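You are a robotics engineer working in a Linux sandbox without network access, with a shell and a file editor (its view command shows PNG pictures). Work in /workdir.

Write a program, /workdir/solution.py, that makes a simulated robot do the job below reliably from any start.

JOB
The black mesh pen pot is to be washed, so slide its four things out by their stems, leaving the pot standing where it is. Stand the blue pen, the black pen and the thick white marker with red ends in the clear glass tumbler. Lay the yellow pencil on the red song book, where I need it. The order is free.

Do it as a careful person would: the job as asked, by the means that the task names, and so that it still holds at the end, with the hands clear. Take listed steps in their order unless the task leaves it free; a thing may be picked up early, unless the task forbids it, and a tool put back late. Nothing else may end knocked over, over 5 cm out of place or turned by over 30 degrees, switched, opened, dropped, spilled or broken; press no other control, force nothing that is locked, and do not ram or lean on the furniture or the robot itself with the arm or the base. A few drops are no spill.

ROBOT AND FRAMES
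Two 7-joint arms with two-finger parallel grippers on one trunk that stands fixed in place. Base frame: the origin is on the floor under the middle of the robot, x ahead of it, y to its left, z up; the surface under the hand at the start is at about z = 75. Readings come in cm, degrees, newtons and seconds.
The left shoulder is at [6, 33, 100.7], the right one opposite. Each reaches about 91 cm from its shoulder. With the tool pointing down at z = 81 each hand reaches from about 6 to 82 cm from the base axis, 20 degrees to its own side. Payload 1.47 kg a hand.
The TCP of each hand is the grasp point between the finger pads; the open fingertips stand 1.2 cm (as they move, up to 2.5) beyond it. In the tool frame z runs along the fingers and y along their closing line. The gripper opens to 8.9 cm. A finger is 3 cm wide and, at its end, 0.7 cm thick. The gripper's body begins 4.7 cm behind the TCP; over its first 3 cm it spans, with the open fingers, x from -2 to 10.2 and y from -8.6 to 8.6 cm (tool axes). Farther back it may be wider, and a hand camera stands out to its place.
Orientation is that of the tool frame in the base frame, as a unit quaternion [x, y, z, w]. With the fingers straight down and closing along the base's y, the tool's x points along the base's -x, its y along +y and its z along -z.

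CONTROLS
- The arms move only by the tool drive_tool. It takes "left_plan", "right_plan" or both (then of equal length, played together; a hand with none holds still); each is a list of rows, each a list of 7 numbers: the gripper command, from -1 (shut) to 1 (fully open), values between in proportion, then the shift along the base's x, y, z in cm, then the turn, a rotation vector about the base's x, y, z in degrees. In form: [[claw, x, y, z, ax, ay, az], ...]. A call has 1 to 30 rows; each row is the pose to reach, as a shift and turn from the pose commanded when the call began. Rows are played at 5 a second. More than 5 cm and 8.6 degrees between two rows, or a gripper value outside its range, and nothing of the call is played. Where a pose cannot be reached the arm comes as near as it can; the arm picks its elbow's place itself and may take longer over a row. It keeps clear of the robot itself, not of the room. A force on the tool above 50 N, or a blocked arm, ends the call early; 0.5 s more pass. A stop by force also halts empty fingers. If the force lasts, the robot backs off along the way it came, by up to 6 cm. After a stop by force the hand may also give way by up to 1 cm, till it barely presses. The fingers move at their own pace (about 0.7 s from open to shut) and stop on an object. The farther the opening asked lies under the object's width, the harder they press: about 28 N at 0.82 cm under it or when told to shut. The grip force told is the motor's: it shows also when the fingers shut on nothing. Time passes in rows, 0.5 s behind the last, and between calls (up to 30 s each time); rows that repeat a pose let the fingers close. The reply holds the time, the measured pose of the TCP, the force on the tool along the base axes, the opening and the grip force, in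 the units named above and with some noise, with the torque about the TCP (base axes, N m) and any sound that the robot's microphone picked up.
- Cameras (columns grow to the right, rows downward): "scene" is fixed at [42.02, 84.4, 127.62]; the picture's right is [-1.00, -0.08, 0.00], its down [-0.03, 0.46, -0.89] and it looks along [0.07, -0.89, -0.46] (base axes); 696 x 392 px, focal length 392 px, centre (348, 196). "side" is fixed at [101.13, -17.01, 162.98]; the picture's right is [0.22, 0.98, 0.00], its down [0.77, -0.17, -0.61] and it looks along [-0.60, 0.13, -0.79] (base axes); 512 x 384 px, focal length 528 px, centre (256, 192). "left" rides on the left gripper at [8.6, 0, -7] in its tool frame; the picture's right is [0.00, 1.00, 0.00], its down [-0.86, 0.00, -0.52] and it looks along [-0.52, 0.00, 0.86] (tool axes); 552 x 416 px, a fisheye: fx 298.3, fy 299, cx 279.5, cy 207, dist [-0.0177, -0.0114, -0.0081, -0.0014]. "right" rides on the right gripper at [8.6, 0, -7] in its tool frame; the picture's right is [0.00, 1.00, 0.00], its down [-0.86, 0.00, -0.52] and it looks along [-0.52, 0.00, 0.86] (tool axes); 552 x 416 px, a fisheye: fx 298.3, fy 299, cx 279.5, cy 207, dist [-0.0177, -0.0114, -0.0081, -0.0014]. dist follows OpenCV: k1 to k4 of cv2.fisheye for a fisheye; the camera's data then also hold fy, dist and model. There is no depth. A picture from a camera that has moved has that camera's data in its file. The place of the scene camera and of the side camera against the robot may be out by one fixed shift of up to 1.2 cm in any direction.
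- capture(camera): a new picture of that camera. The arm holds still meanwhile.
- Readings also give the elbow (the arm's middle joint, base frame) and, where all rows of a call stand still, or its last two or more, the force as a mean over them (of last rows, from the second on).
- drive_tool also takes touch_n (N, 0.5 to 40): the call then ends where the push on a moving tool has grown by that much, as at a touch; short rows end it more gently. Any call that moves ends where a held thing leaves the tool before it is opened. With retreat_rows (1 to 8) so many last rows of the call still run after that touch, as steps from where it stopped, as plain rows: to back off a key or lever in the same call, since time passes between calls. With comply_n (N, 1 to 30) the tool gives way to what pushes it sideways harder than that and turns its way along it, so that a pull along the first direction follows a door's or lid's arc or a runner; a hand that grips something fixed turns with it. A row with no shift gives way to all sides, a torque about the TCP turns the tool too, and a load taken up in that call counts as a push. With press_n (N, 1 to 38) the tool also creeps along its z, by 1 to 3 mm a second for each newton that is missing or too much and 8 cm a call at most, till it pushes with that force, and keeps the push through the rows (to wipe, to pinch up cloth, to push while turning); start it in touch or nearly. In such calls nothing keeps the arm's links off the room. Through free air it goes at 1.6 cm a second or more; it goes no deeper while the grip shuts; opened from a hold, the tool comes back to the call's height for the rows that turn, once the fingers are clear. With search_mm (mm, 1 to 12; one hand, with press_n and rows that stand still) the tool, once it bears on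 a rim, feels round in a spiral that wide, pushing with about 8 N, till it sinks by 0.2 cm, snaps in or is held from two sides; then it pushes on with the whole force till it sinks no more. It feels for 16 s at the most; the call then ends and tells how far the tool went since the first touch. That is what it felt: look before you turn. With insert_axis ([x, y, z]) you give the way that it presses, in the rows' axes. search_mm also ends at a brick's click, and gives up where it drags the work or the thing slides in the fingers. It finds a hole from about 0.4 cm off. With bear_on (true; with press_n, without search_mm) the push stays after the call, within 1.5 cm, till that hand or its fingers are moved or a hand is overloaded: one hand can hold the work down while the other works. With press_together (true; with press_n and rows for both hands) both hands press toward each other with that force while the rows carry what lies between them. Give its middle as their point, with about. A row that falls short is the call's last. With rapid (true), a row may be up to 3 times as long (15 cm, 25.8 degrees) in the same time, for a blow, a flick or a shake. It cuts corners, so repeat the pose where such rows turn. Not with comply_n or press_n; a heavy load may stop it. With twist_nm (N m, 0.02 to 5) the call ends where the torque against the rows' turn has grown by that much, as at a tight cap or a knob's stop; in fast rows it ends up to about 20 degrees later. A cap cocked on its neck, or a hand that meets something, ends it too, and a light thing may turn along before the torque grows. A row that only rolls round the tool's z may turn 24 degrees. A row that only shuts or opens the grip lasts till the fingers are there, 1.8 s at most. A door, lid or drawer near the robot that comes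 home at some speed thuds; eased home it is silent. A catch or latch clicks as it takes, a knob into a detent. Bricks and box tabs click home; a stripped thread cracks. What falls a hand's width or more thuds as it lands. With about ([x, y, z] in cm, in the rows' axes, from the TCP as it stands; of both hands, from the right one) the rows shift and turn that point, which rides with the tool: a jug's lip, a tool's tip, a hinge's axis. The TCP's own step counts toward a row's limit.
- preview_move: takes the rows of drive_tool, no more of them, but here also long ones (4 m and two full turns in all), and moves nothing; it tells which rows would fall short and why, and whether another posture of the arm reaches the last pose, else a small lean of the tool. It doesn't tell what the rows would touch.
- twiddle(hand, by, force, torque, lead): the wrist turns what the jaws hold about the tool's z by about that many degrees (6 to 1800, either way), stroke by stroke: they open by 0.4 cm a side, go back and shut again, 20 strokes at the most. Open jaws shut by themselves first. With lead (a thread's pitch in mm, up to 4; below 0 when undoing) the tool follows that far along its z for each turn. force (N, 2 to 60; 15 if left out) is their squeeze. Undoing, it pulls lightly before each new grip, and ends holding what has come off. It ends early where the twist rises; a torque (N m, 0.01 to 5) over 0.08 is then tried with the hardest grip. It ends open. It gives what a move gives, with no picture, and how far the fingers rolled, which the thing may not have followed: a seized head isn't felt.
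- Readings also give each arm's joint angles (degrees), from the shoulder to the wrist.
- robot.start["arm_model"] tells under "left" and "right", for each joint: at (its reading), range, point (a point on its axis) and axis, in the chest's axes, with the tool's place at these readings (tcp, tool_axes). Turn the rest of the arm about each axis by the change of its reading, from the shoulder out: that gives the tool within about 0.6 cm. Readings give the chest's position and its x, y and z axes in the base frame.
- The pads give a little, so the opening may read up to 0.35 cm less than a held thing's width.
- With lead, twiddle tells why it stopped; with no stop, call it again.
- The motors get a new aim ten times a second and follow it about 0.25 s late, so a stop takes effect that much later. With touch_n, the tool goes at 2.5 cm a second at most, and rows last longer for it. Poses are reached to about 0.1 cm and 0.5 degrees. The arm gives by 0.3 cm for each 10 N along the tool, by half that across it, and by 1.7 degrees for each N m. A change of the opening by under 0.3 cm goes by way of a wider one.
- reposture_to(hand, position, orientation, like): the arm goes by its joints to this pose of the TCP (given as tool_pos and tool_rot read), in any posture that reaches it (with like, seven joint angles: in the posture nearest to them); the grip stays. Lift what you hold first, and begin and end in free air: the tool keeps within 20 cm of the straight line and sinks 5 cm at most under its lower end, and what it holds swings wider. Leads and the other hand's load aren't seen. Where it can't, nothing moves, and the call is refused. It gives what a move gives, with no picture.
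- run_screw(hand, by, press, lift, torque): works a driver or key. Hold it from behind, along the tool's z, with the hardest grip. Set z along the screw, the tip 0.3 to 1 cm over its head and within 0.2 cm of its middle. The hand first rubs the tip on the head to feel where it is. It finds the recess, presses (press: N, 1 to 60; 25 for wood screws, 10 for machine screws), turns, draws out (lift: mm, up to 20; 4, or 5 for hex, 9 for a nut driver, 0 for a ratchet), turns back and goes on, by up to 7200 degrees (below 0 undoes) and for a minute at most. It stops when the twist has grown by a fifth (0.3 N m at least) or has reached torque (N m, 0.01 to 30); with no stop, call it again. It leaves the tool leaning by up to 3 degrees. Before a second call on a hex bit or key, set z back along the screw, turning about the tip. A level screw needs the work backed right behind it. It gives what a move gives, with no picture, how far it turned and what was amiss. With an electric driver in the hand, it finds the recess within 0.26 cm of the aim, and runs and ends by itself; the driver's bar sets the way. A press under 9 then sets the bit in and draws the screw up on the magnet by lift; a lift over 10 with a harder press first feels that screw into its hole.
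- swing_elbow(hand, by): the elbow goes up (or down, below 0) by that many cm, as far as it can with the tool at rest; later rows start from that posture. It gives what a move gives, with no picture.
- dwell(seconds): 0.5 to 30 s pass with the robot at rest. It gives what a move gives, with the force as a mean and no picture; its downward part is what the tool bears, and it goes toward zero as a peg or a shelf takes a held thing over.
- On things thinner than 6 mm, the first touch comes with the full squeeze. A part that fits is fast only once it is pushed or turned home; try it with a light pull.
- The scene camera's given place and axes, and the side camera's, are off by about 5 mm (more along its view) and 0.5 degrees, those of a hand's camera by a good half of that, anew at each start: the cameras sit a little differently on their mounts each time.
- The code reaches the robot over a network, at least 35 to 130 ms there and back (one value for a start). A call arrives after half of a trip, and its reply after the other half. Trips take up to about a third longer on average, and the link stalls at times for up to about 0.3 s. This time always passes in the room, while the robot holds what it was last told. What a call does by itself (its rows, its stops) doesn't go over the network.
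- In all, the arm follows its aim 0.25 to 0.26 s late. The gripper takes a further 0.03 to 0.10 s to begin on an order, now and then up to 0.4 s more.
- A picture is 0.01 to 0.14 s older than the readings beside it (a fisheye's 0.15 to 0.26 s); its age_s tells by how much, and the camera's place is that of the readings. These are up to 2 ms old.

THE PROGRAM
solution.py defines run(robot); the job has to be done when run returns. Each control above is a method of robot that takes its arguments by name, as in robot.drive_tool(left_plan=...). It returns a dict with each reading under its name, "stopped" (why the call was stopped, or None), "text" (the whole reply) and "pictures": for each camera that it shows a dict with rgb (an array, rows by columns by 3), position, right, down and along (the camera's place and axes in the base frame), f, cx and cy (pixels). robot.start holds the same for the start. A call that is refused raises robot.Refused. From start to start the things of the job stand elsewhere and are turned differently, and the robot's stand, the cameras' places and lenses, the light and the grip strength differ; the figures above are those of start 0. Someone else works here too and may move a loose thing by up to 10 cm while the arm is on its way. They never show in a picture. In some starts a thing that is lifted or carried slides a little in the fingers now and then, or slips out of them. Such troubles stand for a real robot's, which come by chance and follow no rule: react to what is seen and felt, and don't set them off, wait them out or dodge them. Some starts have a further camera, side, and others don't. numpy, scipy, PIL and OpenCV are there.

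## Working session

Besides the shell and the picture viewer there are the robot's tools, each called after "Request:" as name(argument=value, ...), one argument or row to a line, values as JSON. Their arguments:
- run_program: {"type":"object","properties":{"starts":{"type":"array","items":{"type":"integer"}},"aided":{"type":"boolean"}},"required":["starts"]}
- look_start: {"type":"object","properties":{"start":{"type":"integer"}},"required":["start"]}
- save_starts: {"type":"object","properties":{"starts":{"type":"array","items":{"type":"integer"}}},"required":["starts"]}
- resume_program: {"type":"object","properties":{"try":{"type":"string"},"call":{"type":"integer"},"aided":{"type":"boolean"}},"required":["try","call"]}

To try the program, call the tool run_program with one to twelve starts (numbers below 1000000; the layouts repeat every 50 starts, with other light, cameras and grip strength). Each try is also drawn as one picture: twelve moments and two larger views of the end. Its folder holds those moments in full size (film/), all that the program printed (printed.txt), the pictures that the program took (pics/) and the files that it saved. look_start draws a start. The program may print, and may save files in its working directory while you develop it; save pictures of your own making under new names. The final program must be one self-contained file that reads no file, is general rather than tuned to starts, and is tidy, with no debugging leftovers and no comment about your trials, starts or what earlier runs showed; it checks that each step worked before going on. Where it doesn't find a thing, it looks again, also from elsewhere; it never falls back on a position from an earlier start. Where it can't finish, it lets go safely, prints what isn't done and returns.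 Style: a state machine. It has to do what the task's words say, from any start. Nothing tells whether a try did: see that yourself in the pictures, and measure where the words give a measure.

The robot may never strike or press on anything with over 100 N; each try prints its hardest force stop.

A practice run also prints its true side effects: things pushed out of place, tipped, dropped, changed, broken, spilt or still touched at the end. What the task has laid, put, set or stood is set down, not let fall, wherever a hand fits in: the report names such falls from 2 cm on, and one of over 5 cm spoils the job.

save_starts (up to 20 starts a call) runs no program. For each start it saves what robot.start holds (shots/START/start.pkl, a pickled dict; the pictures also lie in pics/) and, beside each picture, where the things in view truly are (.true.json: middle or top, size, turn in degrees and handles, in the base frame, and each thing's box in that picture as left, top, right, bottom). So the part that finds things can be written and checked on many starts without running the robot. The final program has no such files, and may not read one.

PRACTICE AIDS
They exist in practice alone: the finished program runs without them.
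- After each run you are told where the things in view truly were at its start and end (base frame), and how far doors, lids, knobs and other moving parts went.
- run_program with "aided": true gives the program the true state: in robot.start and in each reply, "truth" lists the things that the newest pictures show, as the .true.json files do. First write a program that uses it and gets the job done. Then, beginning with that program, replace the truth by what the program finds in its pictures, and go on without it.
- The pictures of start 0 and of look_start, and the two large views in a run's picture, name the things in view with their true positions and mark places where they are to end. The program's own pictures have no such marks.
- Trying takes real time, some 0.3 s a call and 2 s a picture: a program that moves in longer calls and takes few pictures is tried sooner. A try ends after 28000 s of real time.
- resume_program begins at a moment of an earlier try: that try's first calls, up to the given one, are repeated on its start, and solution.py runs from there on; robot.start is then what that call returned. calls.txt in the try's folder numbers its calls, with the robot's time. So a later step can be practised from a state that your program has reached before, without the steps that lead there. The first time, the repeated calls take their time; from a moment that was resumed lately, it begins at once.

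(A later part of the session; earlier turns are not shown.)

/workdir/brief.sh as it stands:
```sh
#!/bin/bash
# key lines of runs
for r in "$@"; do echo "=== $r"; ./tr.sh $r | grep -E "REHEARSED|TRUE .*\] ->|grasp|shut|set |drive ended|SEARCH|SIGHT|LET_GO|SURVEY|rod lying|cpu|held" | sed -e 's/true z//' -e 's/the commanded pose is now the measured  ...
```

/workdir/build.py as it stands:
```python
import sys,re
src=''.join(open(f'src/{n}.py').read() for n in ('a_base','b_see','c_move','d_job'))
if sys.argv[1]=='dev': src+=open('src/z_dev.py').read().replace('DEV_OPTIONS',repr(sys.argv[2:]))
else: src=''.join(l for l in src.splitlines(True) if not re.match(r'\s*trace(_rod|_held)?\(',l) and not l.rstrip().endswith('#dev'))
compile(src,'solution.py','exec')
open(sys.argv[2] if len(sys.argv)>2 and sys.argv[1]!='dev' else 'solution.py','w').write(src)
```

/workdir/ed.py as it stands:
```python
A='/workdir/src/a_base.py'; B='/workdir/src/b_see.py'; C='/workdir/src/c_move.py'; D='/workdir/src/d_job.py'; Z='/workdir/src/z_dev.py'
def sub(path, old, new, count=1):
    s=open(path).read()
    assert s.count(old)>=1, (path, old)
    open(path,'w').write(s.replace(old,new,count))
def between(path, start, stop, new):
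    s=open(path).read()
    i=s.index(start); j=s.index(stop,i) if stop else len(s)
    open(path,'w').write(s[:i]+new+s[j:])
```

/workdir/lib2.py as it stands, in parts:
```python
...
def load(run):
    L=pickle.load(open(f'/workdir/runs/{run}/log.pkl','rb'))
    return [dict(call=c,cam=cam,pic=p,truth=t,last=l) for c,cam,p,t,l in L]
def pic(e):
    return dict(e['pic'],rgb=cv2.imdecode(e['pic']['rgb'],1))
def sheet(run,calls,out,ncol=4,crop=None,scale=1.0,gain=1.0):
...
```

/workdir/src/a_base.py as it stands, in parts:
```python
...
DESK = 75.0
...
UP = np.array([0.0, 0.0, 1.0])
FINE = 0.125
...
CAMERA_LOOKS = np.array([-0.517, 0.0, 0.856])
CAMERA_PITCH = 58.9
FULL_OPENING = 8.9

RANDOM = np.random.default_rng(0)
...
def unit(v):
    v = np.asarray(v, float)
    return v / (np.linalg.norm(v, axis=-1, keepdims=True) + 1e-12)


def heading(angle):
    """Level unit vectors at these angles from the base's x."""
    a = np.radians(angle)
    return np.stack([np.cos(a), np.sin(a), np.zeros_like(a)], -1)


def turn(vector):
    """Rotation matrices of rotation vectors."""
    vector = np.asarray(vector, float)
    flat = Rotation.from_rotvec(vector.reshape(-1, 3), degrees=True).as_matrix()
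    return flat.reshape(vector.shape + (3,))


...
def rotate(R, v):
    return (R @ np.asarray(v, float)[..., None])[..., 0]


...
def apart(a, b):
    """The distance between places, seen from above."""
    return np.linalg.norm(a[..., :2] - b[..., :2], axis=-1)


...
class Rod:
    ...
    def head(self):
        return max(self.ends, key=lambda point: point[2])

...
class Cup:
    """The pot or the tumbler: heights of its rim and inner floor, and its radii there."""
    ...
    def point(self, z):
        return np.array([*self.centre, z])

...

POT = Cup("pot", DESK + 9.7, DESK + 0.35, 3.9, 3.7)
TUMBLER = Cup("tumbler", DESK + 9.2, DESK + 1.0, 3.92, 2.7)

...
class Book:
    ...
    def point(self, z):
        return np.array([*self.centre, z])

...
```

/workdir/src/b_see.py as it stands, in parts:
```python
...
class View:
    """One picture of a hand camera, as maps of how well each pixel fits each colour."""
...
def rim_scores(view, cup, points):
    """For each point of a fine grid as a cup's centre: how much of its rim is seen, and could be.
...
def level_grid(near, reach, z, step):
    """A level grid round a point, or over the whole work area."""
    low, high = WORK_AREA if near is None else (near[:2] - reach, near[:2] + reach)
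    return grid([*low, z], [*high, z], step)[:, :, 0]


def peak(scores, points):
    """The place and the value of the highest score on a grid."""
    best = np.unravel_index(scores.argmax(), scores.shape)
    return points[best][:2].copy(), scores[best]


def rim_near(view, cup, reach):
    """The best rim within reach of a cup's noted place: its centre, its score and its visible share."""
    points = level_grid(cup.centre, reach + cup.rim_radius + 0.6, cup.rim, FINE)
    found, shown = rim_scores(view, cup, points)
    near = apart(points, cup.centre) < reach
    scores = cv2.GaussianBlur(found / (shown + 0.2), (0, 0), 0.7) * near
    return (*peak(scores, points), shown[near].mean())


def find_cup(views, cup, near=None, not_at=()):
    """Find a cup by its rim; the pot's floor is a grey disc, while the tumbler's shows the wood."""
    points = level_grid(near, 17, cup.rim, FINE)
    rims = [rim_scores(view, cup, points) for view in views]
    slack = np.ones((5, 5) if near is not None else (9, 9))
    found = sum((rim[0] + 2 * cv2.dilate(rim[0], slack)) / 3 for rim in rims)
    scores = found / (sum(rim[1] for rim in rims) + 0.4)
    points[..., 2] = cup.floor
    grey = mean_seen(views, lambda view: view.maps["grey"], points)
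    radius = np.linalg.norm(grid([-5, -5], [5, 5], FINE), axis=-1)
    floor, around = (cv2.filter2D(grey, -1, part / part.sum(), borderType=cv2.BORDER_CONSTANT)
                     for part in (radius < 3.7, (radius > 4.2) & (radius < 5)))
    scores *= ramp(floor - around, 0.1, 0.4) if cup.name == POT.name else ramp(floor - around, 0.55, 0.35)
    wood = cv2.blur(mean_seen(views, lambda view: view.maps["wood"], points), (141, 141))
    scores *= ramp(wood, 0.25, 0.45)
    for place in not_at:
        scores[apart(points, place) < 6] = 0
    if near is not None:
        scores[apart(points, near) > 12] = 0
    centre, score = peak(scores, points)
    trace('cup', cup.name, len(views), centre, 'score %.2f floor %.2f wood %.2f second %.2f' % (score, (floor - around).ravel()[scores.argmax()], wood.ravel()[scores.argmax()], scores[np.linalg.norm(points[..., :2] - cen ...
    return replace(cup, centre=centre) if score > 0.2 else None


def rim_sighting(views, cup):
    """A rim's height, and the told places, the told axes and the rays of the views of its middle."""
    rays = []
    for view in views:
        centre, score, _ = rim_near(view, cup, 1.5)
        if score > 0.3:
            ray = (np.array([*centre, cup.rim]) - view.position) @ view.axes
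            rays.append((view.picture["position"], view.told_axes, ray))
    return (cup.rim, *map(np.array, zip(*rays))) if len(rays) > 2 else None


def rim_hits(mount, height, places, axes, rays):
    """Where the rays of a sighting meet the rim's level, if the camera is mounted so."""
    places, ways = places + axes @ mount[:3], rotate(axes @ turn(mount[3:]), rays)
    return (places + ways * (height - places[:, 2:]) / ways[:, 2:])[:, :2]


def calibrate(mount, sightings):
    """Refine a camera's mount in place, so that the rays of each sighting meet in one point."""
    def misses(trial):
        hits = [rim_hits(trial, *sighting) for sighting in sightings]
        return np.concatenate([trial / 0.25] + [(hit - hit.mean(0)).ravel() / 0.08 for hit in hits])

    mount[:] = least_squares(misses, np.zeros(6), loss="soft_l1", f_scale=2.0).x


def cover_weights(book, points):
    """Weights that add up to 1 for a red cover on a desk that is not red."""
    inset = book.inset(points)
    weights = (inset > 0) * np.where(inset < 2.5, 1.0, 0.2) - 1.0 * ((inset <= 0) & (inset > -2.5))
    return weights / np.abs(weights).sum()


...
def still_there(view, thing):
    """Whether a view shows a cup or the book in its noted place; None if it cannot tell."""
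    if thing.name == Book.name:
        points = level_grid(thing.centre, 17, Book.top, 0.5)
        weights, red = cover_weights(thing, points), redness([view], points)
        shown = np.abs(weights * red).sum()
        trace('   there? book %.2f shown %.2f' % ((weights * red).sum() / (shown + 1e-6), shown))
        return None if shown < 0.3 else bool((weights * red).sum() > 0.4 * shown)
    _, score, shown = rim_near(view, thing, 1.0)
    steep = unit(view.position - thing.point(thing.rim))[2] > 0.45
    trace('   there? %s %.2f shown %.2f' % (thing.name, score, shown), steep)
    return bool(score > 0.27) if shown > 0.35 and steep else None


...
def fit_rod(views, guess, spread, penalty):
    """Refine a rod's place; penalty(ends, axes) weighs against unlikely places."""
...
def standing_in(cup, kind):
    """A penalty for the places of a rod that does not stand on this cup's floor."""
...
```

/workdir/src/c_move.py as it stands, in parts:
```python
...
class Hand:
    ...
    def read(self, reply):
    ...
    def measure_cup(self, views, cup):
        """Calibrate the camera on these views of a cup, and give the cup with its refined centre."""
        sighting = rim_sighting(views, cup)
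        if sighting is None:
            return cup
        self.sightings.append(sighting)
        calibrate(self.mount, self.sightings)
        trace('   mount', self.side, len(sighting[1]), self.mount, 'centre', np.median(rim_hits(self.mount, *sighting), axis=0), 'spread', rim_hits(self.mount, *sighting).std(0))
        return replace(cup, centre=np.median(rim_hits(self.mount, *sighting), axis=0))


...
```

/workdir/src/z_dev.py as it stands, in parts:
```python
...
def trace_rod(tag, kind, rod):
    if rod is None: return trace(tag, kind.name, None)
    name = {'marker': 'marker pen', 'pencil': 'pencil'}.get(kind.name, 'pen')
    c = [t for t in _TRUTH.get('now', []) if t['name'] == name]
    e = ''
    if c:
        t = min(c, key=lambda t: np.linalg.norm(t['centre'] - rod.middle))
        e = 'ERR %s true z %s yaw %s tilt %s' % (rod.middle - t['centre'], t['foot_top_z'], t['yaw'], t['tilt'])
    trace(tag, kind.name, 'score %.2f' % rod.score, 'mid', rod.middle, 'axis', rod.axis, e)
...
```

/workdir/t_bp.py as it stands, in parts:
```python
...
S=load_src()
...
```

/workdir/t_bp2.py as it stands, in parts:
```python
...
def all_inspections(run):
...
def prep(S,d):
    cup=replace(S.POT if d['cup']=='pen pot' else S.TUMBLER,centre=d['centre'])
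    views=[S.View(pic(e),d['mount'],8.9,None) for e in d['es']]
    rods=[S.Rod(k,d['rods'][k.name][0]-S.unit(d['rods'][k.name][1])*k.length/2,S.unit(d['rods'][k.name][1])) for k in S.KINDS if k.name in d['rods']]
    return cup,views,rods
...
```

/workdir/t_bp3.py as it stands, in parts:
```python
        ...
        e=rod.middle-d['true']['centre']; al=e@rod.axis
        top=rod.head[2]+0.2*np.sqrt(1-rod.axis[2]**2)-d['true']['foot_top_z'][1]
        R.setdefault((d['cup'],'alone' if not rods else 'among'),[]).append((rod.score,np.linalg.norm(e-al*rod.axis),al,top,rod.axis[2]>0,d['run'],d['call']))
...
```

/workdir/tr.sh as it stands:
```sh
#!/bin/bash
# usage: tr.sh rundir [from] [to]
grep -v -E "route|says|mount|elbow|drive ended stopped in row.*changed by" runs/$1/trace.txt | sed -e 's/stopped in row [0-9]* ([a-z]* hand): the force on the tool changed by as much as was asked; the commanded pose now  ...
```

```bash
cd /workdir && ./brief.sh 014_start102 014_start109 014_start62 | cut -c1-160
```

```text
=== 014_start102
[ 0.0 0] ## SURVEY None
[ 79.5 48] grasp marker right roll 270 slant 0 dist 2.0 across 0.6 hold 2.50 room 0.52
[100.6 54] shut 1.69 [ 0.04 0.04 -0.06]
[106.7 57] held slide w 1.69 ERR [ 0.09 -0.08 0.35] [87.7, 101.4] yaw -160.0 tilt 81
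[113.7 59] set TOUCH [-0.01 -0.03 0.61] w 1.69
[152.8 87] grasp blue pen right roll 90 slant 12 dist 2.0 across -0.6 hold 2.48 room 1.00
[175.6 93] shut 1.0 [-0.07 -0.02 -0.04]
[181.5 96] held slide w 1.00 ERR [ 0.27 -0.24 0.46] [87.5, 101.7] yaw 90.0 tilt 98
[188.5 98] set TOUCH [-0.03 -0.01 0.66] w 1.0
[239.5 129] grasp pencil left roll 120 slant 65 dist 1.7 across -0.5 hold 2.30 room 1.00
[258.1 135] shut 0.75 [0.03 0.17 0.05]
[267.7 137] drive ended stopped in row 28 (left hand): the held thing left the tool; [52.66 48.86 91.4 ] goal [52.59 48.84 91.3 ] [ 4.1 25.6 -35.8 
[269.1 138] ## SEARCH pencil
[283.9 147] rod lying 4 pencil score 0.38 mid [49.22 45.67 76.8 ] axis [0.44 0.9 0. ] ERR [0.12 0.37 0. ] [76.3, 77.3] yaw 64.0 tilt 18
[283.9 147] grasp pencil left roll 180 slant 90 dist 8.5 across 0.0 hold 1.53 room 1.00
[293.8 151] shut 0.65 [-0.02 -0.01 0.02]
[297.8 154] held slide w 0.65 ERR [0.1 0.35 0.03] [88.2, 89.9] yaw 64.0 tilt 22
[305.7 156] set TOUCH [-0.02 0.02 -0.06] w 0.65
[325.5 168] rod lying 4 pencil score 0.43 mid [49.62 42.81 76.77] axis [-0.44 -0.9 -0. ] ERR [ 0.32 0.61 -0.03] [76.3, 77.3] yaw 64.0 tilt 18
[347.8 182] grasp black pen right roll 135 slant 24 dist 2.0 across 0.6 hold 2.40 room 0.87
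[359.8 187] shut 0.99 [-0.02 0.11 0.03]
[366.1 190] held slide w 0.99 ERR [-0.06 -0.11 0.14] [87.8, 102.1] yaw -58.0 tilt 95
[373.3 192] set TOUCH [0.04 0.03 0.41] w 0.99
[413.9 217] rod lying 4 pencil score 0.41 mid [49.72 42.93 76.78] axis [-0.44 -0.9 0. ] ERR [ 0.42 0.73 -0.02] [76.3, 77.3] yaw 64.0 tilt 18
[424.8 219] cpu 33.008240343
=== 014_start109
[ 0.0 0] ## SURVEY None
[ 78.3 50] grasp marker right roll 285 slant 0 dist 2.0 across 0.6 hold 2.50 room 0.44
[ 97.9 56] shut 1.69 [ 0.04 -0.02 0.01]
[105.1 59] held slide w 1.69 ERR [ 0. -0.14 -0.05] [88.1, 101.8] yaw -179.0 tilt 81
[112.4 61] set TOUCH [0.1 0.01 0.22] w 1.69
[153.1 90] grasp blue pen right roll 255 slant 12 dist 2.0 across 0.6 hold 2.48 room 1.00
[169.3 95] shut 1.02 [0. 0. 0.02]
[175.7 98] held slide w 1.02 ERR [-0.08 0.03 0.23] [87.8, 102.1] yaw -63.0 tilt 83
[182.8 100] set TOUCH [0.04 0.07 0.5 ] w 1.02
[231.0 131] grasp pencil left roll 225 slant 55 dist 2.5 across 0.5 hold 2.53 room 1.00
[242.2 136] shut 0.76 [ 0.02 -0.07 -0.03]
[250.2 139] held slide w 0.76 ERR [-0.02 0.07 0.05] [89.4, 90.7] yaw 92.0 tilt 95
[257.9 141] set TOUCH [-0.02 -0.02 -0.05] w 0.76
[276.1 153] rod lying 4 pencil score 0.37 mid [53.63 19.81 76.78] axis [ 0.02 -1. -0. ] ERR [ 0.13 0.51 -0.02] [76.4, 77.2] yaw 91.0 tilt 90
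[296.8 166] grasp black pen right roll 240 slant 24 dist 2.0 across 0.6 hold 2.40 room 0.99
[316.0 172] shut 1.29 [-0.1 0.01 -0. ]
[321.6 174] drive ended stopped in row 9 (right hand): the held thing left the tool; [ 57.26 -14.13 108.5 ] goal [ 40.95 -39.94 101.34] [ 30.9 13.2 -3. 
[321.6 174] ## SEARCH black pen
[338.1 186] grasp black pen right roll 180 slant 24 dist 0.5 across -0.6 hold 1.10 room 0.66
[350.8 191] shut 1.18 [ 0.02 -0. 0.1 ]
[359.4 194] held slide w 1.18 ERR [0.07 0.11 0.26] [87.9, 102.1] yaw 48.0 tilt 97
[366.4 196] set TOUCH [0.05 0.03 0.53] w 1.18
[409.1 223] rod lying 4 pencil score 0.37 mid [53.59 20.25 76.78] axis [ 0.02 -1. -0. ] ERR [ 0.09 0.95 -0.02] [76.4, 77.2] yaw 91.0 tilt 90
[419.2 225] cpu 32.709609900000004
=== 014_start62
[ 0.0 0] ## SURVEY None
[ 80.4 49] grasp marker right roll 90 slant 24 dist 0.8 across -1.1 hold 1.20 room 0.88
[ 95.6 54] shut 1.66 [ 0.06 0.07 -0.21]
[102.3 57] held slide w 1.66 ERR [-0.05 -0.13 -0.08] [88.2, 102.0] yaw -164.0 tilt 83
[109.4 59] set TOUCH [-0. 0.18 0.24] w 1.66
[149.4 88] grasp blue pen right roll 105 slant 12 dist 2.0 across -0.6 hold 2.48 room 0.99
[164.1 93] shut 1.03 [0.03 0.09 0.01]
[169.9 95] drive ended stopped in row 11 (right hand): the held thing left the tool; [ 45.57 -18.99 101.09] goal [ 46.12 -25.82 101.17] [ -7.7 -20.5 
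[169.9 95] ## SEARCH blue pen
[202.3 116] rod lying 4 blue pen score 0.66 mid [ 44.91 -14.98 75.5 ] axis [ 0.76 0.65 -0. ] ERR [ 0.11 -0.18 0. ] [75.0, 76.0] yaw 42.0 tilt 179
[202.3 116] grasp blue pen right roll 0 slant -90 dist 3.2 across 0.0 hold 2.02 room 0.94
[214.2 120] shut 0.95 [-0.18 0.01 0.11]
[217.0 121] ## SIGHT_GOAL blue pen
[223.3 125] held slide w 0.95 ERR [ 0.09 0.02 -0.1 ] [88.0, 102.3] yaw 149.0 tilt 97
[230.7 127] set TOUCH [0.01 0.03 0.15] w 0.95
[284.7 159] grasp pencil left roll 105 slant 65 dist 2.5 across -0.5 hold 2.37 room 1.00
[303.5 165] shut 0.75 [-0.04 0.13 0.02]
[311.8 167] drive ended stopped in row 22 (left hand): the held thing left the tool; [53.53 37.76 91.69] goal [53.66 37.53 91.3 ] [ -13.9 17.6 1.2 1
[313.2 168] ## SEARCH pencil
[327.0 176] rod lying 4 pencil score 0.49 mid [56.59 27.58 76.86] axis [ 0.71 -0.69 -0.17] ERR [-0.41 0.38 0.06] [74.9, 78.7] yaw 136.0 tilt 16
[327.0 176] grasp pencil left roll 180 slant 90 dist 5.0 across 0.0 hold 2.40 room 1.00
[339.8 180] shut 0.76 [0.02 0.08 0.03]
[345.4 183] held slide w 0.76 ERR [-0.55 -0.23 -0.06] [88.4, 89.7] yaw -156.0 tilt 12
[352.9 185] set TOUCH [ 0.08 0.06 -0.12] w 0.76
[373.4 197] rod lying 4 pencil score 0.49 mid [50.36 32.6 76.91] axis [-0.91 -0.41 0.02] ERR [-0.24 -0.2 0.11] [76.3, 77.3] yaw -156.0 tilt 18
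[395.9 211] grasp black pen right roll 150 slant 24 dist 2.0 across 0.6 hold 2.40 room 0.97
[407.8 216] shut 1.0 [ 0.1 -0.24 0.3 ]
[415.7 219] held slide w 1.00 ERR [-0.14 -0.05 0. ] [88.1, 102.3] yaw 104.0 tilt 80
[423.1 221] set TOUCH [ 0.07 -0.02 0.22] w 1.0
[462.7 247] rod lying 4 pencil score 0.49 mid [50.39 32.62 76.83] axis [-0.91 -0.41 0.01] ERR [-0.21 -0.18 0.03] [76.3, 77.3] yaw -156.0 tilt 18
[474.1 250] cpu 36.887629727
```

```bash
cd /workdir && grep -E "mount|there\? (tum|pot)" runs/014_start65/trace.txt | sed -e 's/  */ /g' -e 's/shown //' -e 's/there? //' | awk '/mount/{print ""; print; next}{printf "%s %s/%s %s; ", $(NF-3),$(NF-2),$(NF-1),substr($NF,1,1)}' | cut -c1-260; python3 -c "
from lib2 import *
sheet('014_start65',[213,215,217,219,221,223],'v/a.png',3,crop=(160,70,400,310),scale=1.8,gain=1.3)"
```

```text
tumbler 0.66/1.00 T; tumbler 0.63/1.00 T; tumbler 0.59/1.00 T; tumbler 0.57/1.00 T; tumbler 0.56/1.00 T; tumbler 0.47/1.00 T; 
[ 52.5 33] mount left 6 [-0.22 -0.07 0.01 0.03 -0.09 -0. ] centre [ 44.99 -13.88] spread [0.02 0.04]
pot 0.36/1.00 T; pot 0.44/1.00 T; pot 0.49/1.00 T; pot 0.56/1.00 T; pot 0.64/1.00 T; pot 0.51/1.00 T; 
[ 70.4 46] mount left 6 [-0.2 -0.07 0.02 0.03 -0.08 -0. ] centre [59.89 -0.02] spread [0.04 0.05]
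pot 0.34/1.00 T; pot 0.38/1.00 T; pot 0.42/1.00 T; pot 0.52/1.00 T; pot 0.48/1.00 T; pot 0.42/1.00 T; 
[101.3 61] mount right 6 [-0.09 0.25 0.02 -0.09 -0.04 0. ] centre [60.12 -0.13] spread [0.09 0.05]
pot 0.40/0.98 T; tumbler 0.47/0.81 T; tumbler 0.58/0.45 T; tumbler 0.39/1.00 T; tumbler 0.29/1.00 T; tumbler 0.32/1.00 T; tumbler 0.37/1.00 T; tumbler 0.41/1.00 T; tumbler 0.39/1.00 T; 
[153.3 88] mount right 5 [-0.08 0.25 0.03 -0.09 -0.04 0. ] centre [ 45.23 -13.78] spread [0.05 0.12]
pot 0.37/1.00 T; pot 0.43/1.00 T; pot 0.38/1.00 T; pot 0.53/1.00 T; pot 0.52/1.00 T; pot 0.48/1.00 T; 
[172.0 101] mount right 6 [-0.08 0.28 0.05 -0.09 -0.04 0. ] centre [60.1 -0.11] spread [0.05 0.09]
pot 0.50/0.89 T; tumbler 0.42/0.87 T; tumbler 0.35/0.58 T; tumbler 0.42/1.00 T; tumbler 0.39/1.00 T; tumbler 0.29/1.00 T; tumbler 0.36/1.00 T; tumbler 0.42/1.00 T; tumbler 0.32/1.00 T; 
[220.3 128] mount right 5 [-0.09 0.28 0.08 -0.08 -0.05 -0. ] centre [ 45.21 -13.81] spread [0.1 0.09]
pot 0.62/1.00 T; pot 0.58/1.00 T; pot 0.52/1.00 T; pot 0.58/1.00 T; pot 0.64/1.00 T; pot 0.57/1.00 T; 
[244.5 142] mount left 6 [-0.19 -0.08 0.02 0.03 -0.08 0. ] centre [59.87 -0.11] spread [0.05 0.06]
pot 0.49/1.00 T; pot 0.51/1.00 T; pot 0.50/1.00 T; pot 0.51/1.00 T; pot 0.51/1.00 T; pot 0.51/1.00 T; pot 0.53/1.00 T; 
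[313.7 179] mount right 6 [-0.1 0.29 0.09 -0.08 -0.06 0. ] centre [60.11 -0.22] spread [0.09 0.09]
pot 0.56/1.00 T; tumbler 0.32/0.71 T; tumbler 0.19/0.84 T; tumbler 0.45/0.62 T; tumbler 0.34/0.60 T; tumbler 0.30/0.55 T; tumbler 0.31/0.56 T; tumbler 0.43/0.61 T; tumbler 0.35/0.62 T; 
[360.3 203] mount right 6 [-0.1 0.28 0.16 -0.07 -0.06 -0.01] centre [ 45.25 -13.9 ] spread [0.11 0.19]
tumbler 0.51/0.86 T; tumbler 0.32/0.69 F; tumbler 0.26/1.00 T; tumbler 0.39/1.00 T; tumbler 0.29/1.00 T; tumbler 0.27/1.00 T; tumbler 0.30/1.00 T; tumbler 0.32/1.00 T; tumbler 0.28/1.00 T; tumbler 0.31/1.00 T; tumbler 0.28/1.00 T; tumbler 0.30/1.00 T; tumbler 
[421.9 247] mount right 3 [-0.09 0.27 0.17 -0.06 -0.06 -0.01] centre [ 45.22 -13.68] spread [0.1 0.1]
```

View /workdir/v/a.png

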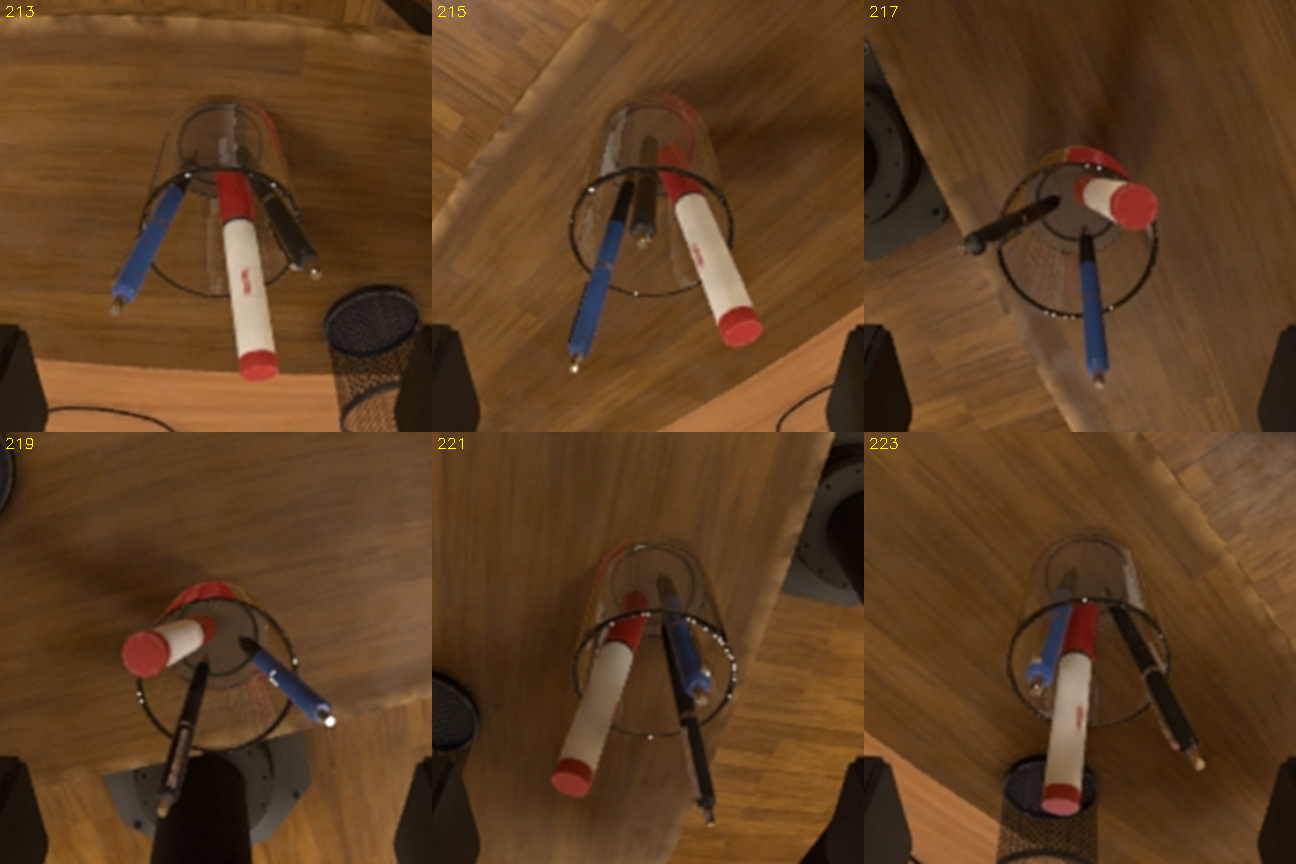

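```bash
cd /workdir && cat > t_rad.py <<'E'
from t_bp2 import *
D=pickle.load(open('bp2.pkl','rb'))
D=[d for d in D if d['cup']=='tumbler' and d['true'] is not None]
for r in sorted(glob.glob('runs/014*')):
    D+=[d for d in all_inspections(os.path.basename(r)) if d['cup']=='tumbler'][-1:]
pickle.dump(D,open('rad.pkl','wb'))
for d in D:
    cup,views,rods=prep(S,d)
    rs=(3.7,3.8,3.86,3.92,3.98,4.04,4.14)
    sc=np.array([[S.rim_near(v,replace(cup,rim_radius=r),1.0)[1] for v in views] for r in rs])
    print(d['run'],d['es'][0]['cam'],'f %.0f'%d['es'][0]['pic']['f'],sc.mean(1),'min at 3.92: %.2f'%sc[3].min(),d['mount'][:3])
E
python3 t_rad.py
```

```text
010_start10 right f 298 [0.41 0.45 0.44 0.42 0.33 0.31 0.25] min at 3.92: 0.35 [ 0.17 -0.11  0.09]
010_start12 right f 298 [0.42 0.45 0.44 0.43 0.34 0.31 0.26] min at 3.92: 0.34 [0.16 0.19 0.08]
010_start13 right f 298 [0.44 0.48 0.47 0.46 0.34 0.31 0.25] min at 3.92: 0.37 [0.24 0.06 0.09]
010_start8 right f 298 [0.44 0.54 0.58 0.56 0.47 0.41 0.3 ] min at 3.92: 0.51 [0.27 0.26 0.08]
010_start9 right f 298 [0.42 0.52 0.56 0.57 0.5  0.45 0.33] min at 3.92: 0.48 [-0.04  0.31  0.08]
011_start11 right f 298 [0.38 0.46 0.5  0.5  0.45 0.41 0.31] min at 3.92: 0.44 [0.38 0.16 0.1 ]
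011_start14 right f 298 [0.4  0.48 0.49 0.48 0.37 0.33 0.25] min at 3.92: 0.44 [ 0.04 -0.03  0.1 ]
011_start15 right f 298 [0.42 0.44 0.41 0.36 0.29 0.26 0.23] min at 3.92: 0.29 [-0.04  0.42  0.11]
011_start16 right f 298 [0.45 0.53 0.55 0.53 0.42 0.37 0.29] min at 3.92: 0.44 [-0.04  0.05  0.09]
011_start17 right f 298 [0.45 0.52 0.55 0.51 0.4  0.36 0.28] min at 3.92: 0.45 [0.23 0.14 0.12]
011_start18 right f 298 [0.49 0.53 0.5  0.46 0.35 0.32 0.27] min at 3.92: 0.38 [0.11 0.37 0.08]
011_start19 right f 298 [0.48 0.52 0.5  0.47 0.34 0.31 0.26] min at 3.92: 0.42 [-0.08  0.03  0.13]
012_start50 right f 298 [0.46 0.57 0.61 0.59 0.5  0.44 0.33] min at 3.92: 0.53 [0.01 0.22 0.07]
012_start51 right f 298 [0.45 0.58 0.62 0.6  0.49 0.42 0.31] min at 3.92: 0.58 [-0.13 -0.09  0.1 ]
012_start53 right f 298 [0.45 0.54 0.57 0.57 0.47 0.41 0.31] min at 3.92: 0.50 [ 0.36 -0.07  0.11]
012_start55 right f 298 [0.43 0.5  0.51 0.48 0.38 0.34 0.29] min at 3.92: 0.41 [-0.22  0.51  0.12]
012_start56 right f 298 [0.46 0.56 0.6  0.6  0.51 0.45 0.33] min at 3.92: 0.54 [-0.31  0.15  0.17]
012_start58 right f 298 [0.44 0.53 0.56 0.54 0.43 0.39 0.3 ] min at 3.92: 0.47 [ 0.08 -0.05  0.1 ]
013_start50 right f 298 [0.47 0.56 0.57 0.55 0.45 0.4  0.32] min at 3.92: 0.52 [-0.02  0.14  0.18]
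013_start52 right f 298 [0.33 0.37 0.43 0.46 0.5  0.5  0.39] min at 3.92: 0.29 [-0.2   0.32  0.28]
013_start57 right f 298 [0.55 0.55 0.49 0.44 0.32 0.31 0.26] min at 3.92: 0.41 [0.19 0.02 0.13]
013_start59 right f 298 [0.47 0.54 0.54 0.52 0.41 0.36 0.28] min at 3.92: 0.44 [0.07 0.2  0.11]
013_start60 right f 298 [0.39 0.49 0.54 0.55 0.45 0.41 0.3 ] min at 3.92: 0.51 [ 0.16 -0.17  0.17]
014_start102 right f 298 [0.41 0.48 0.5  0.5  0.42 0.37 0.29] min at 3.92: 0.40 [0.08 0.16 0.06]
014_start104 right f 298 [0.37 0.42 0.45 0.46 0.41 0.38 0.28] min at 3.92: 0.34 [-0.03  0.36  0.05]
014_start107 right f 298 [0.53 0.55 0.51 0.46 0.35 0.32 0.27] min at 3.92: 0.40 [0.07 0.22 0.13]
014_start109 right f 298 [0.44 0.52 0.57 0.55 0.47 0.4  0.31] min at 3.92: 0.45 [-0.08  0.11  0.08]
014_start117 right f 298 [0.52 0.49 0.44 0.39 0.3  0.28 0.25] min at 3.92: 0.35 [ 0.02 -0.14  0.11]
014_start62 right f 298 [0.47 0.45 0.4  0.37 0.29 0.27 0.24] min at 3.92: 0.26 [-0.11  0.11  0.29]
014_start63 right f 298 [0.42 0.5  0.54 0.53 0.44 0.39 0.29] min at 3.92: 0.43 [-0.1   0.32  0.04]
014_start64 right f 298 [0.41 0.53 0.58 0.59 0.53 0.47 0.33] min at 3.92: 0.55 [-0.25  0.18  0.14]
014_start65 right f 298 [0.46 0.4  0.34 0.31 0.26 0.26 0.23] min at 3.92: 0.25 [-0.09  0.27  0.17]
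014_start66 right f 298 [0.41 0.49 0.5  0.49 0.39 0.36 0.27] min at 3.92: 0.38 [-0.23  0.15  0.07]
```

```bash
cd /workdir && cat > t_rad2.py <<'E'
from t_bp2 import *
rs=np.arange(3.5,4.25,0.04)
def bestr(d):
    cup,views,rods=prep(S,d)
    sc=np.array([[S.rim_near(v,replace(cup,rim_radius=r),0.8)[1] for v in views[::2]] for r in rs]).mean(1)
    w=np.maximum(sc-0.85*sc.max(),0); return '%.2f (%.2f)'%((w*rs).sum()/w.sum(),sc.max())
for run in ['013_start52','014_start65','014_start62','014_start117','014_start64','014_start102','011_start15','010_start12']:
    ds=list(all_inspections(run)); out=[]
    for cam in('left','right'):
        for name in('pen pot','tumbler'):
            c=[d for d in ds if d['cup']==name and d['es'][0]['cam']==cam]
            if c: out.append(f'{cam} {name} '+bestr(c[0])+(' '+bestr(c[-1]) if len(c)>1 else ''))
    t=[t for t in ds[0]['es'][0]['truth'] if t['name']=='tumbler']
    p=ds[-1]['es'][0]['pic']
    print(run,' | '.join(out),t[0]['size'] if t else '',t[0]['foot_top_z'] if t else '','f',p['f'],p['fy'],flush=True)
E
python3 t_rad2.py
```

```text
013_start52 left pen pot 3.91 (0.66) 3.90 (0.67) | right pen pot 4.05 (0.58) 4.04 (0.65) | right tumbler 4.03 (0.68) 3.99 (0.46) [8.0, 7.8, 9.2] [75.0, 84.2] f 298.3 299.0
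014_start65 left pen pot 3.95 (0.51) 3.94 (0.60) | left tumbler 3.90 (0.59) | right pen pot 3.73 (0.54) 3.73 (0.62) | right tumbler 3.72 (0.54) 3.67 (0.43) [8.0, 7.8, 9.2] [75.0, 84.2] f 298.3 299.0
014_start62 left pen pot 3.93 (0.62) | right pen pot 3.81 (0.56) 3.78 (0.63) | right tumbler 3.79 (0.61) 3.73 (0.48) [8.0, 7.8, 9.2] [75.0, 84.2] f 298.3 299.0
014_start117 left pen pot 3.96 (0.62) | right pen pot 3.80 (0.53) 3.79 (0.61) | right tumbler 3.77 (0.69) 3.75 (0.47) [8.0, 7.8, 9.2] [75.0, 84.2] f 298.3 299.0
014_start64 left pen pot 3.98 (0.62) | right pen pot 3.95 (0.59) 3.92 (0.61) | right tumbler 3.92 (0.70) 3.90 (0.57) [8.0, 7.8, 9.2] [75.0, 84.2] f 298.3 299.0
014_start102 left pen pot 3.90 (0.63) | right pen pot 3.91 (0.57) 3.91 (0.64) | right tumbler 3.88 (0.65) 3.86 (0.52) [8.0, 7.8, 9.2] [75.0, 84.2] f 298.3 299.0
011_start15 left pen pot 4.01 (0.58) 4.00 (0.64) | left tumbler 3.99 (0.68) | right pen pot 3.80 (0.50) 3.81 (0.62) | right tumbler 3.78 (0.54) 3.75 (0.46) [8.0, 7.8, 9.2] [75.0, 84.2] f 298.3 299.0
010_start12 left pen pot 3.93 (0.59) | right pen pot 3.84 (0.55) 3.83 (0.62) | right tumbler 3.82 (0.60) 3.79 (0.49) [8.0, 7.8, 9.2] [75.0, 84.2] f 298.3 299.0
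```

```bash
cd /workdir && cat > t_fing.py <<'E'
from lib2 import *
ims=[]
for run in ['013_start52','014_start64','014_start65']:
    L=[e for e in load(run) if e['cam']=='right' and e['last']['right_gripper_width']>8.7]
    st=np.stack([pic(e)['rgb'] for e in L[:40]]).astype(np.float32)
    im=np.clip(np.median(st,0)*1.8,0,255).astype(np.uint8)[...,::-1].copy()
    for x in range(0,552,50): cv2.line(im,(x,0),(x,416),(0,90,0),1)
    for y in range(0,416,50): cv2.line(im,(0,y),(552,y),(0,90,0),1)
    ims.append(im)
cv2.imwrite('v/a.png',np.hstack(ims))
E
python3 t_fing.py
```

```text
(no output)
```

View /workdir/v/a.png

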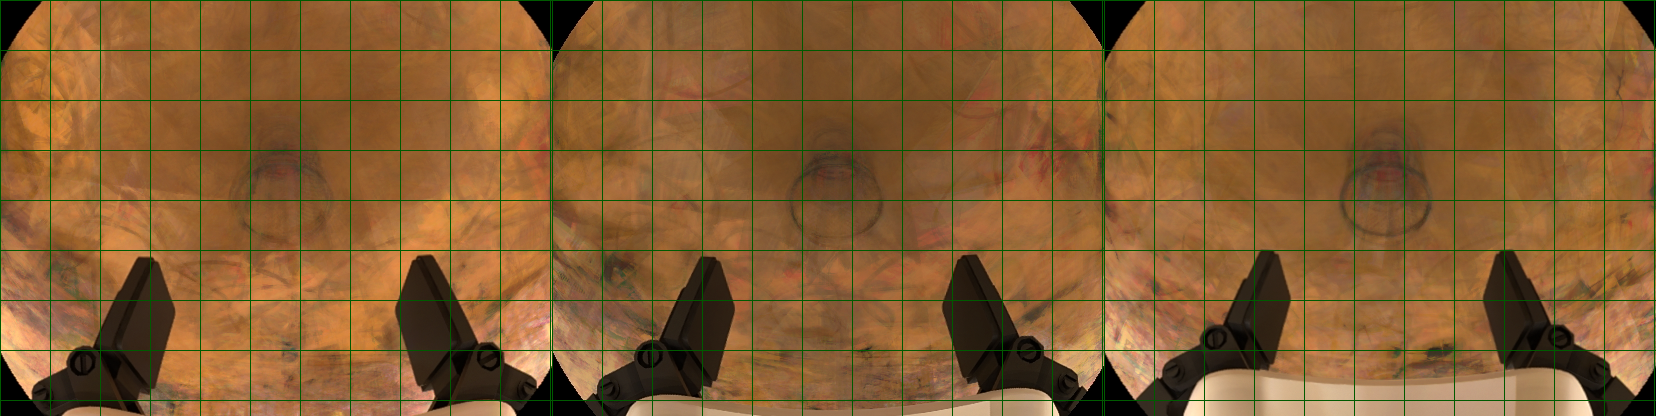

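```bash
cd /workdir && python3 - <<'E'
from ed import *
between(B,'def rim_near(','def find_cup(','''def rim_near(view, cup, reach):
    """The best rim within reach of a cup's noted place: centre, radius, score and visible share.

    The radius is as it shows: the camera may sit nearer or farther on its mount than told.
    """
    points = level_grid(cup.centre, reach + cup.rim_radius + 0.9, cup.rim, FINE)
    near = apart(points, cup.centre) < reach
    radii, peaks = cup.rim_radius + np.linspace(-0.35, 0.35, 11), []
    for radius in radii:
        found, shown = rim_scores(view, replace(cup, rim_radius=radius), points)
        peaks.append(peak(cv2.GaussianBlur(found / (shown + 0.2), (0, 0), 0.7) * near, points))
    centres, scores = map(np.array, zip(*peaks))
    weights = np.maximum(scores - 0.85 * scores.max(), 1e-9)
    weights /= weights.sum()
    return weights @ centres, weights @ radii, scores.max(), shown[near].mean()


''')
between(B,'def rim_sighting(','def cover_weights(','''def rim_sighting(views, cup):
    """Rays to points all round a rim, as arrays of the told places, the told axes, the rays in the
    camera's axes, and those points' offsets from the cup's axis; None if too few views show it."""
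    rays = []
    for view in views:
        centre, radius, score, _ = rim_near(view, cup, 1.5)
        for spoke in heading([0, 90, 180, 270]) if score > 0.3 else []:
            ray = (np.array([*centre, cup.rim]) + radius * spoke - view.position) @ view.axes
            rays.append((view.picture["position"], view.told_axes, ray, cup.rim_radius * spoke + cup.rim * UP))
    return [np.array(column) for column in zip(*rays)] if len(rays) >= 12 else None


def rim_centres(mount, places, axes, rays, offsets):
    """Where each ray of a sighting puts the cup's centre, if the camera is mounted so."""
    places, ways = places + axes @ mount[:3] - offsets, rotate(axes @ turn(mount[3:]), rays)
    return (places - ways * places[:, 2:] / ways[:, 2:])[:, :2]


def calibrate(mount, sightings):
    """Refine a camera's mount in place, so that the rays of each sighting agree on one centre."""
    def misses(trial):
        centres = [rim_centres(trial, *sighting) for sighting in sightings]
        return np.concatenate([trial / MOUNT_ERROR] + [(c - c.mean(0)).ravel() / 0.1 for c in centres])

    mount[:] = least_squares(misses, np.zeros(6), loss="soft_l1", f_scale=2.0).x


''')
sub(B,'    _, score, shown = rim_near(view, thing, 1.0)','    *_, score, shown = rim_near(view, thing, 1.0)')
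sub(A,'CAMERA_PITCH = 58.9\n','CAMERA_PITCH = 58.9\nMOUNT_ERROR = np.array([0.3, 0.3, 1.0, 0.3, 0.3, 0.3])\n')
s=open(C).read().replace('rim_hits(','rim_centres(').replace("len(sighting[1]), self.mount","len(sighting[1])//4, self.mount"); open(C,'w').write(s)
E
cat > t_cal.py <<'E'
from t_bp2 import *
out=[]
for run in sys.argv[2:]:
    ds=list(all_inspections(run)); st={c:(np.zeros(6),[]) for c in('left','right')}; n=Counter() if 0 else {}
    for d in ds[:5]:
        cam=d['es'][0]['cam']; mount,sights=st[cam]; old=d['mount']
        cup,views,rods=prep(S,dict(d,mount=mount))
        t=time.process_time(); s=S.rim_sighting(views,cup); t=time.process_time()-t
        if s is None: print(run,'no sighting'); continue
        sights.append(s); S.calibrate(mount,sights); c=S.rim_centres(mount,*s)
        T=[t_ for e in d['es'] for t_ in e['truth']]
        tc=np.array([t_['centre'] for t_ in T if t_['name']==d['cup']][0][:2])
        new=replace(cup,centre=np.median(c,0)); errs=[]
        for r in rods:
            nm={'marker':'marker pen','pencil':'pencil'}.get(r.kind.name,'pen')
            tr=min([t_ for t_ in T if t_['name']==nm],key=lambda t_:np.linalg.norm(t_['centre']-r.middle))
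            f=S.fit_rod(views,r,0.15,S.standing_in(new,r.kind))
            errs.append((r.kind.name,r.middle-tr['centre'],f.middle-tr['centre'],r.head[2]-tr['foot_top_z'][1],f.head[2]-tr['foot_top_z'][1],f.score))
        out.append(dict(run=run,cam=cam,cup=d['cup'],mount=mount.copy(),old=cup.centre-tc,new=new.centre-tc,errs=errs,spread=c.std(0)))
        print(run,cam,d['cup'],mount,'centre err',cup.centre-tc,new.centre-tc,'spread',c.std(0),'%.1fs'%t,flush=True)
pickle.dump(out,open(sys.argv[1],'wb'))
E
(python3 t_cal.py c1.pkl $(cd runs; ls -d 014* 011*) > o1.txt & python3 t_cal.py c2.pkl $(cd runs; ls -d 013* 012* 010*) > o2.txt; wait); grep -E "start65|start52" o1.txt o2.txt; cat > t_cal2.py <<'E'
import pickle,numpy as np
np.set_printoptions(precision=2,suppress=True,linewidth=200)
O=pickle.load(open('c1.pkl','rb'))+pickle.load(open('c2.pkl','rb'))
for cup in('pen pot','tumbler'):
    o=[x for x in O if x['cup']==cup]
    first={}
    for x in O: first.setdefault((x['run'],x['cam']),x)
    m=np.array([x['mount'] for x in first.values() if x['cup']==cup])
    print(cup,len(o),'first mounts',len(m),m.mean(0),m.std(0),'old',np.mean([x['old'] for x in o],0),np.std([x['old'] for x in o],0),'new',np.mean([x['new'] for x in o],0),np.std([x['new'] for x in o],0))
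for k in('marker','blue pen','pencil'):
    e=[r for x in O for r in x['errs'] if r[0]==k and x['cup']=='pen pot']
    print(k,len(e),'old',np.mean([r[1] for r in e],0),np.std([r[1] for r in e],0),'new',np.mean([r[2] for r in e],0),np.std([r[2] for r in e],0),'top old %.2f %.2f new %.2f %.2f'%(np.mean([r[3] for r in e]),np.std([r[3] for r in e]),np.mean([r[4] for r in e]),np.std([r[4] for r in e])))
E
python3 t_cal2.py
```

```text
o1.txt:014_start65 left tumbler [-0.19 -0.04 -0.06  0.06 -0.08 -0.01] centre err [-0.01 -0.08] [-0.06 -0.07] spread [0.05 0.03] 0.3s
o1.txt:014_start65 left pen pot [-0.22 -0.07 -0.03  0.02 -0.04  0.  ] centre err [-0.11 -0.02] [-0.14 -0.02] spread [0.15 0.1 ] 0.3s
o1.txt:014_start65 right pen pot [-0.16  0.25 -1.07 -0.14 -0.07  0.01] centre err [ 0.12 -0.13] [ 0.06 -0.08] spread [0.06 0.12] 0.3s
o1.txt:014_start65 right tumbler [-0.14  0.28 -1.24 -0.1  -0.06  0.02] centre err [0.23 0.02] [ 0.16 -0.13] spread [0.06 0.1 ] 0.3s
o1.txt:014_start65 right pen pot [-0.15  0.25 -1.21 -0.17 -0.04  0.02] centre err [ 0.1  -0.11] [ 0.01 -0.03] spread [0.08 0.15] 0.3s
o2.txt:013_start52 right tumbler [-0.2   0.34  0.76 -0.05 -0.07 -0.01] centre err [-0.14 -0.05] [-0.13 -0.02] spread [0.04 0.04] 0.3s
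o2.txt:013_start52 right pen pot [-0.21  0.32  0.82 -0.09 -0.08 -0.01] centre err [-0.27  0.06] [-0.22  0.06] spread [0.12 0.14] 0.3s
o2.txt:013_start52 right pen pot [-0.2   0.32  0.85 -0.09 -0.08 -0.01] centre err [-0.29 -0.02] [-0.15  0.05] spread [0.12 0.07] 0.3s
o2.txt:013_start52 right tumbler [-0.2   0.33  0.81 -0.05 -0.08 -0.01] centre err [-0.22 -0.01] [-0.17 -0.01] spread [0.06 0.07] 0.3s
o2.txt:013_start52 right pen pot [-0.21  0.32  0.82 -0.08 -0.08 -0.01] centre err [-0.28  0.17] [-0.22  0.11] spread [0.08 0.15] 0.3s
pen pot 85 first mounts 7 [-0.13  0.25 -0.2  -0.1  -0.04  0.  ] [0.08 0.15 0.47 0.07 0.03 0.01] old [-0.07  0.02] [0.1  0.08] new [-0.08  0.04] [0.08 0.07]
tumbler 90 first mounts 35 [ 0.03  0.13 -0.34  0.    0.01  0.  ] [0.19 0.15 0.37 0.05 0.07 0.01] old [-0.02 -0.  ] [0.09 0.07] new [-0.02  0.  ] [0.08 0.07]
marker 49 old [-0.03 -0.12  0.02] [0.1  0.09 0.04] new [-0.03 -0.11  0.01] [0.1  0.09 0.03] top old -0.03 0.04 new -0.04 0.03
blue pen 83 old [0.04 0.04 0.25] [0.09 0.09 0.06] new [0.04 0.   0.26] [0.09 0.07 0.07] top old 0.20 0.06 new 0.21 0.09
pencil 85 old [-0.08  0.   -0.03] [0.09 0.08 0.03] new [-0.06 -0.03 -0.03] [0.09 0.08 0.02] top old -0.11 0.07 new -0.11 0.05
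```

```bash
cd /workdir && python3 - <<'E'
from ed import *
sub(A,'POT = Cup("pot", DESK + 9.7, DESK + 0.35, 3.9, 3.7)','POT = Cup("pot", DESK + 9.7, DESK + 0.35, 3.88, 3.7)')
sub(A,'TUMBLER = Cup("tumbler", DESK + 9.2, DESK + 1.0, 3.92, 2.7)','TUMBLER = Cup("tumbler", DESK + 9.2, DESK + 1.0, 3.87, 2.7)')
E
cat > t_there2.py <<'E'
from t_bp2 import *
rng=np.random.default_rng(1); P={};A={}
for run in sys.argv[1:]:
    L=load(run)
    for e in L[4:]:
        w=e['last'][e['cam']+'_gripper_width']
        if w>8 and rng.random()<0.8: continue
        v=S.View(pic(e),np.zeros(6),w,None)
        for t in e['truth']:
            if t['name'] in('tumbler','pen pot'):
                cup=replace(S.POT if t['name']=='pen pot' else S.TUMBLER,centre=np.array(t['centre'][:2]))
                if np.linalg.norm(v.position-cup.point(cup.rim))>33: continue
                for off in (0,rng.uniform(2,4),rng.uniform(4,10)):
                    c=replace(cup,centre=cup.centre+S.heading(rng.uniform(0,360))[:2]*off)
                    *_,score,shown=S.rim_near(v,c,1.0)
                    if shown>0.35 and S.unit(v.position-c.point(c.rim))[2]>0.45:
                        (A if off else P).setdefault((t['name'],w>8),[]).append((score,run,e['call'],off))
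for k in sorted(P):
    print(k,'present',len(P[k]),np.percentile([x[0] for x in P[k]],[0,2,10,50]),'absent',len(A[k]),np.percentile([x[0] for x in A[k]],[50,90,98,100]))
    print('   ',[(round(x[0],2),)+x[1:3] for x in sorted(P[k])[:3]],[(round(x[0],2),)+x[1:3]+(round(x[3],1),) for x in sorted(A[k])[-3:]])
E
(python3 t_there2.py $(cd runs; ls -d 014*) > o1.txt & python3 t_there2.py $(cd runs; ls -d 011* 013*) > o2.txt; wait); cat o1.txt o2.txt | sed 's/np.float[0-9]*//g'
```

```text
('pen pot', False) present 50 [0.36 0.41 0.49 0.58] absent 96 [0.11 0.21 0.32 0.57]
    [((0.36), '014_start65', 199), ((0.41), '014_start66', 56), ((0.42), '014_start109', 134)] [((0.31), '014_start65', 72, 2.9), ((0.4), '014_start104', 74, 2.3), ((0.57), '014_start65', 197, 2.1)]
('pen pot', True) present 69 [0.35 0.36 0.48 0.58] absent 140 [0.09 0.17 0.2  0.26]
    [((0.35), '014_start65', 241), ((0.36), '014_start104', 200), ((0.37), '014_start64', 145)] [((0.2), '014_start63', 151, 2.4), ((0.21), '014_start65', 93, 2.4), ((0.26), '014_start104', 62, 2.0)]
('tumbler', False) present 70 [0.37 0.38 0.45 0.6 ] absent 136 [0.1  0.16 0.2  0.36]
    [((0.37), '014_start65', 190), ((0.37), '014_start65', 64), ((0.39), '014_start109', 197)] [((0.21), '014_start104', 191, 6.5), ((0.21), '014_start63', 179, 5.3), ((0.36), '014_start65', 112, 2.2)]
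('tumbler', True) present 56 [0.32 0.34 0.43 0.58] absent 107 [0.07 0.14 0.22 0.24]
    [((0.32), '014_start65', 93), ((0.34), '014_start104', 206), ((0.37), '014_start65', 53)] [((0.23), '014_start64', 34, 2.1), ((0.24), '014_start66', 79, 2.1), ((0.24), '014_start65', 53, 2.7)]
('pen pot', False) present 80 [0.16 0.3  0.44 0.56] absent 151 [0.12 0.21 0.29 0.32]
    [((0.16), '013_start54', 118), ((0.27), '013_start60', 65), ((0.31), '011_start15', 74)] [((0.29), '011_start14', 131, 7.5), ((0.31), '011_start14', 92, 8.2), ((0.32), '011_start15', 106, 2.2)]
('pen pot', True) present 108 [0.34 0.41 0.46 0.59] absent 214 [0.09 0.17 0.23 0.29]
    [((0.34), '011_start15', 81), ((0.35), '013_start52', 30), ((0.4), '013_start52', 96)] [((0.24), '013_start57', 42, 2.0), ((0.27), '011_start16', 17, 2.2), ((0.29), '013_start60', 120, 2.1)]
('tumbler', False) present 178 [0.35 0.4  0.48 0.58] absent 358 [0.08 0.14 0.2  0.25]
    [((0.35), '013_start54', 120), ((0.38), '013_start54', 128), ((0.39), '013_start54', 124)] [((0.22), '013_start59', 90, 3.3), ((0.22), '011_start11', 173, 3.5), ((0.25), '013_start59', 106, 2.1)]
('tumbler', True) present 74 [0.37 0.38 0.49 0.59] absent 145 [0.07 0.14 0.18 0.25]
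    [((0.37), '013_start52', 341), ((0.38), '013_start54', 228), ((0.39), '011_start18', 85)] [((0.2), '013_start57', 120, 9.6), ((0.2), '011_start16', 105, 6.7), ((0.25), '011_start11', 75, 9.3)]
```

```bash
cd /workdir && python3 - <<'E'
from ed import *
sub(B,'bool(score > 0.27)','bool(score > 0.29)')
E
python3 build.py dev && python3 build.py final /tmp/final.py && awk 'length>120{print FILENAME": "FNR": "length}' /tmp/final.py; python3 -m pyflakes /tmp/final.py 2>&1 | head; wc -l /tmp/final.py
```

```text
python3.13: No module named pyflakes
1537 /tmp/final.py
```

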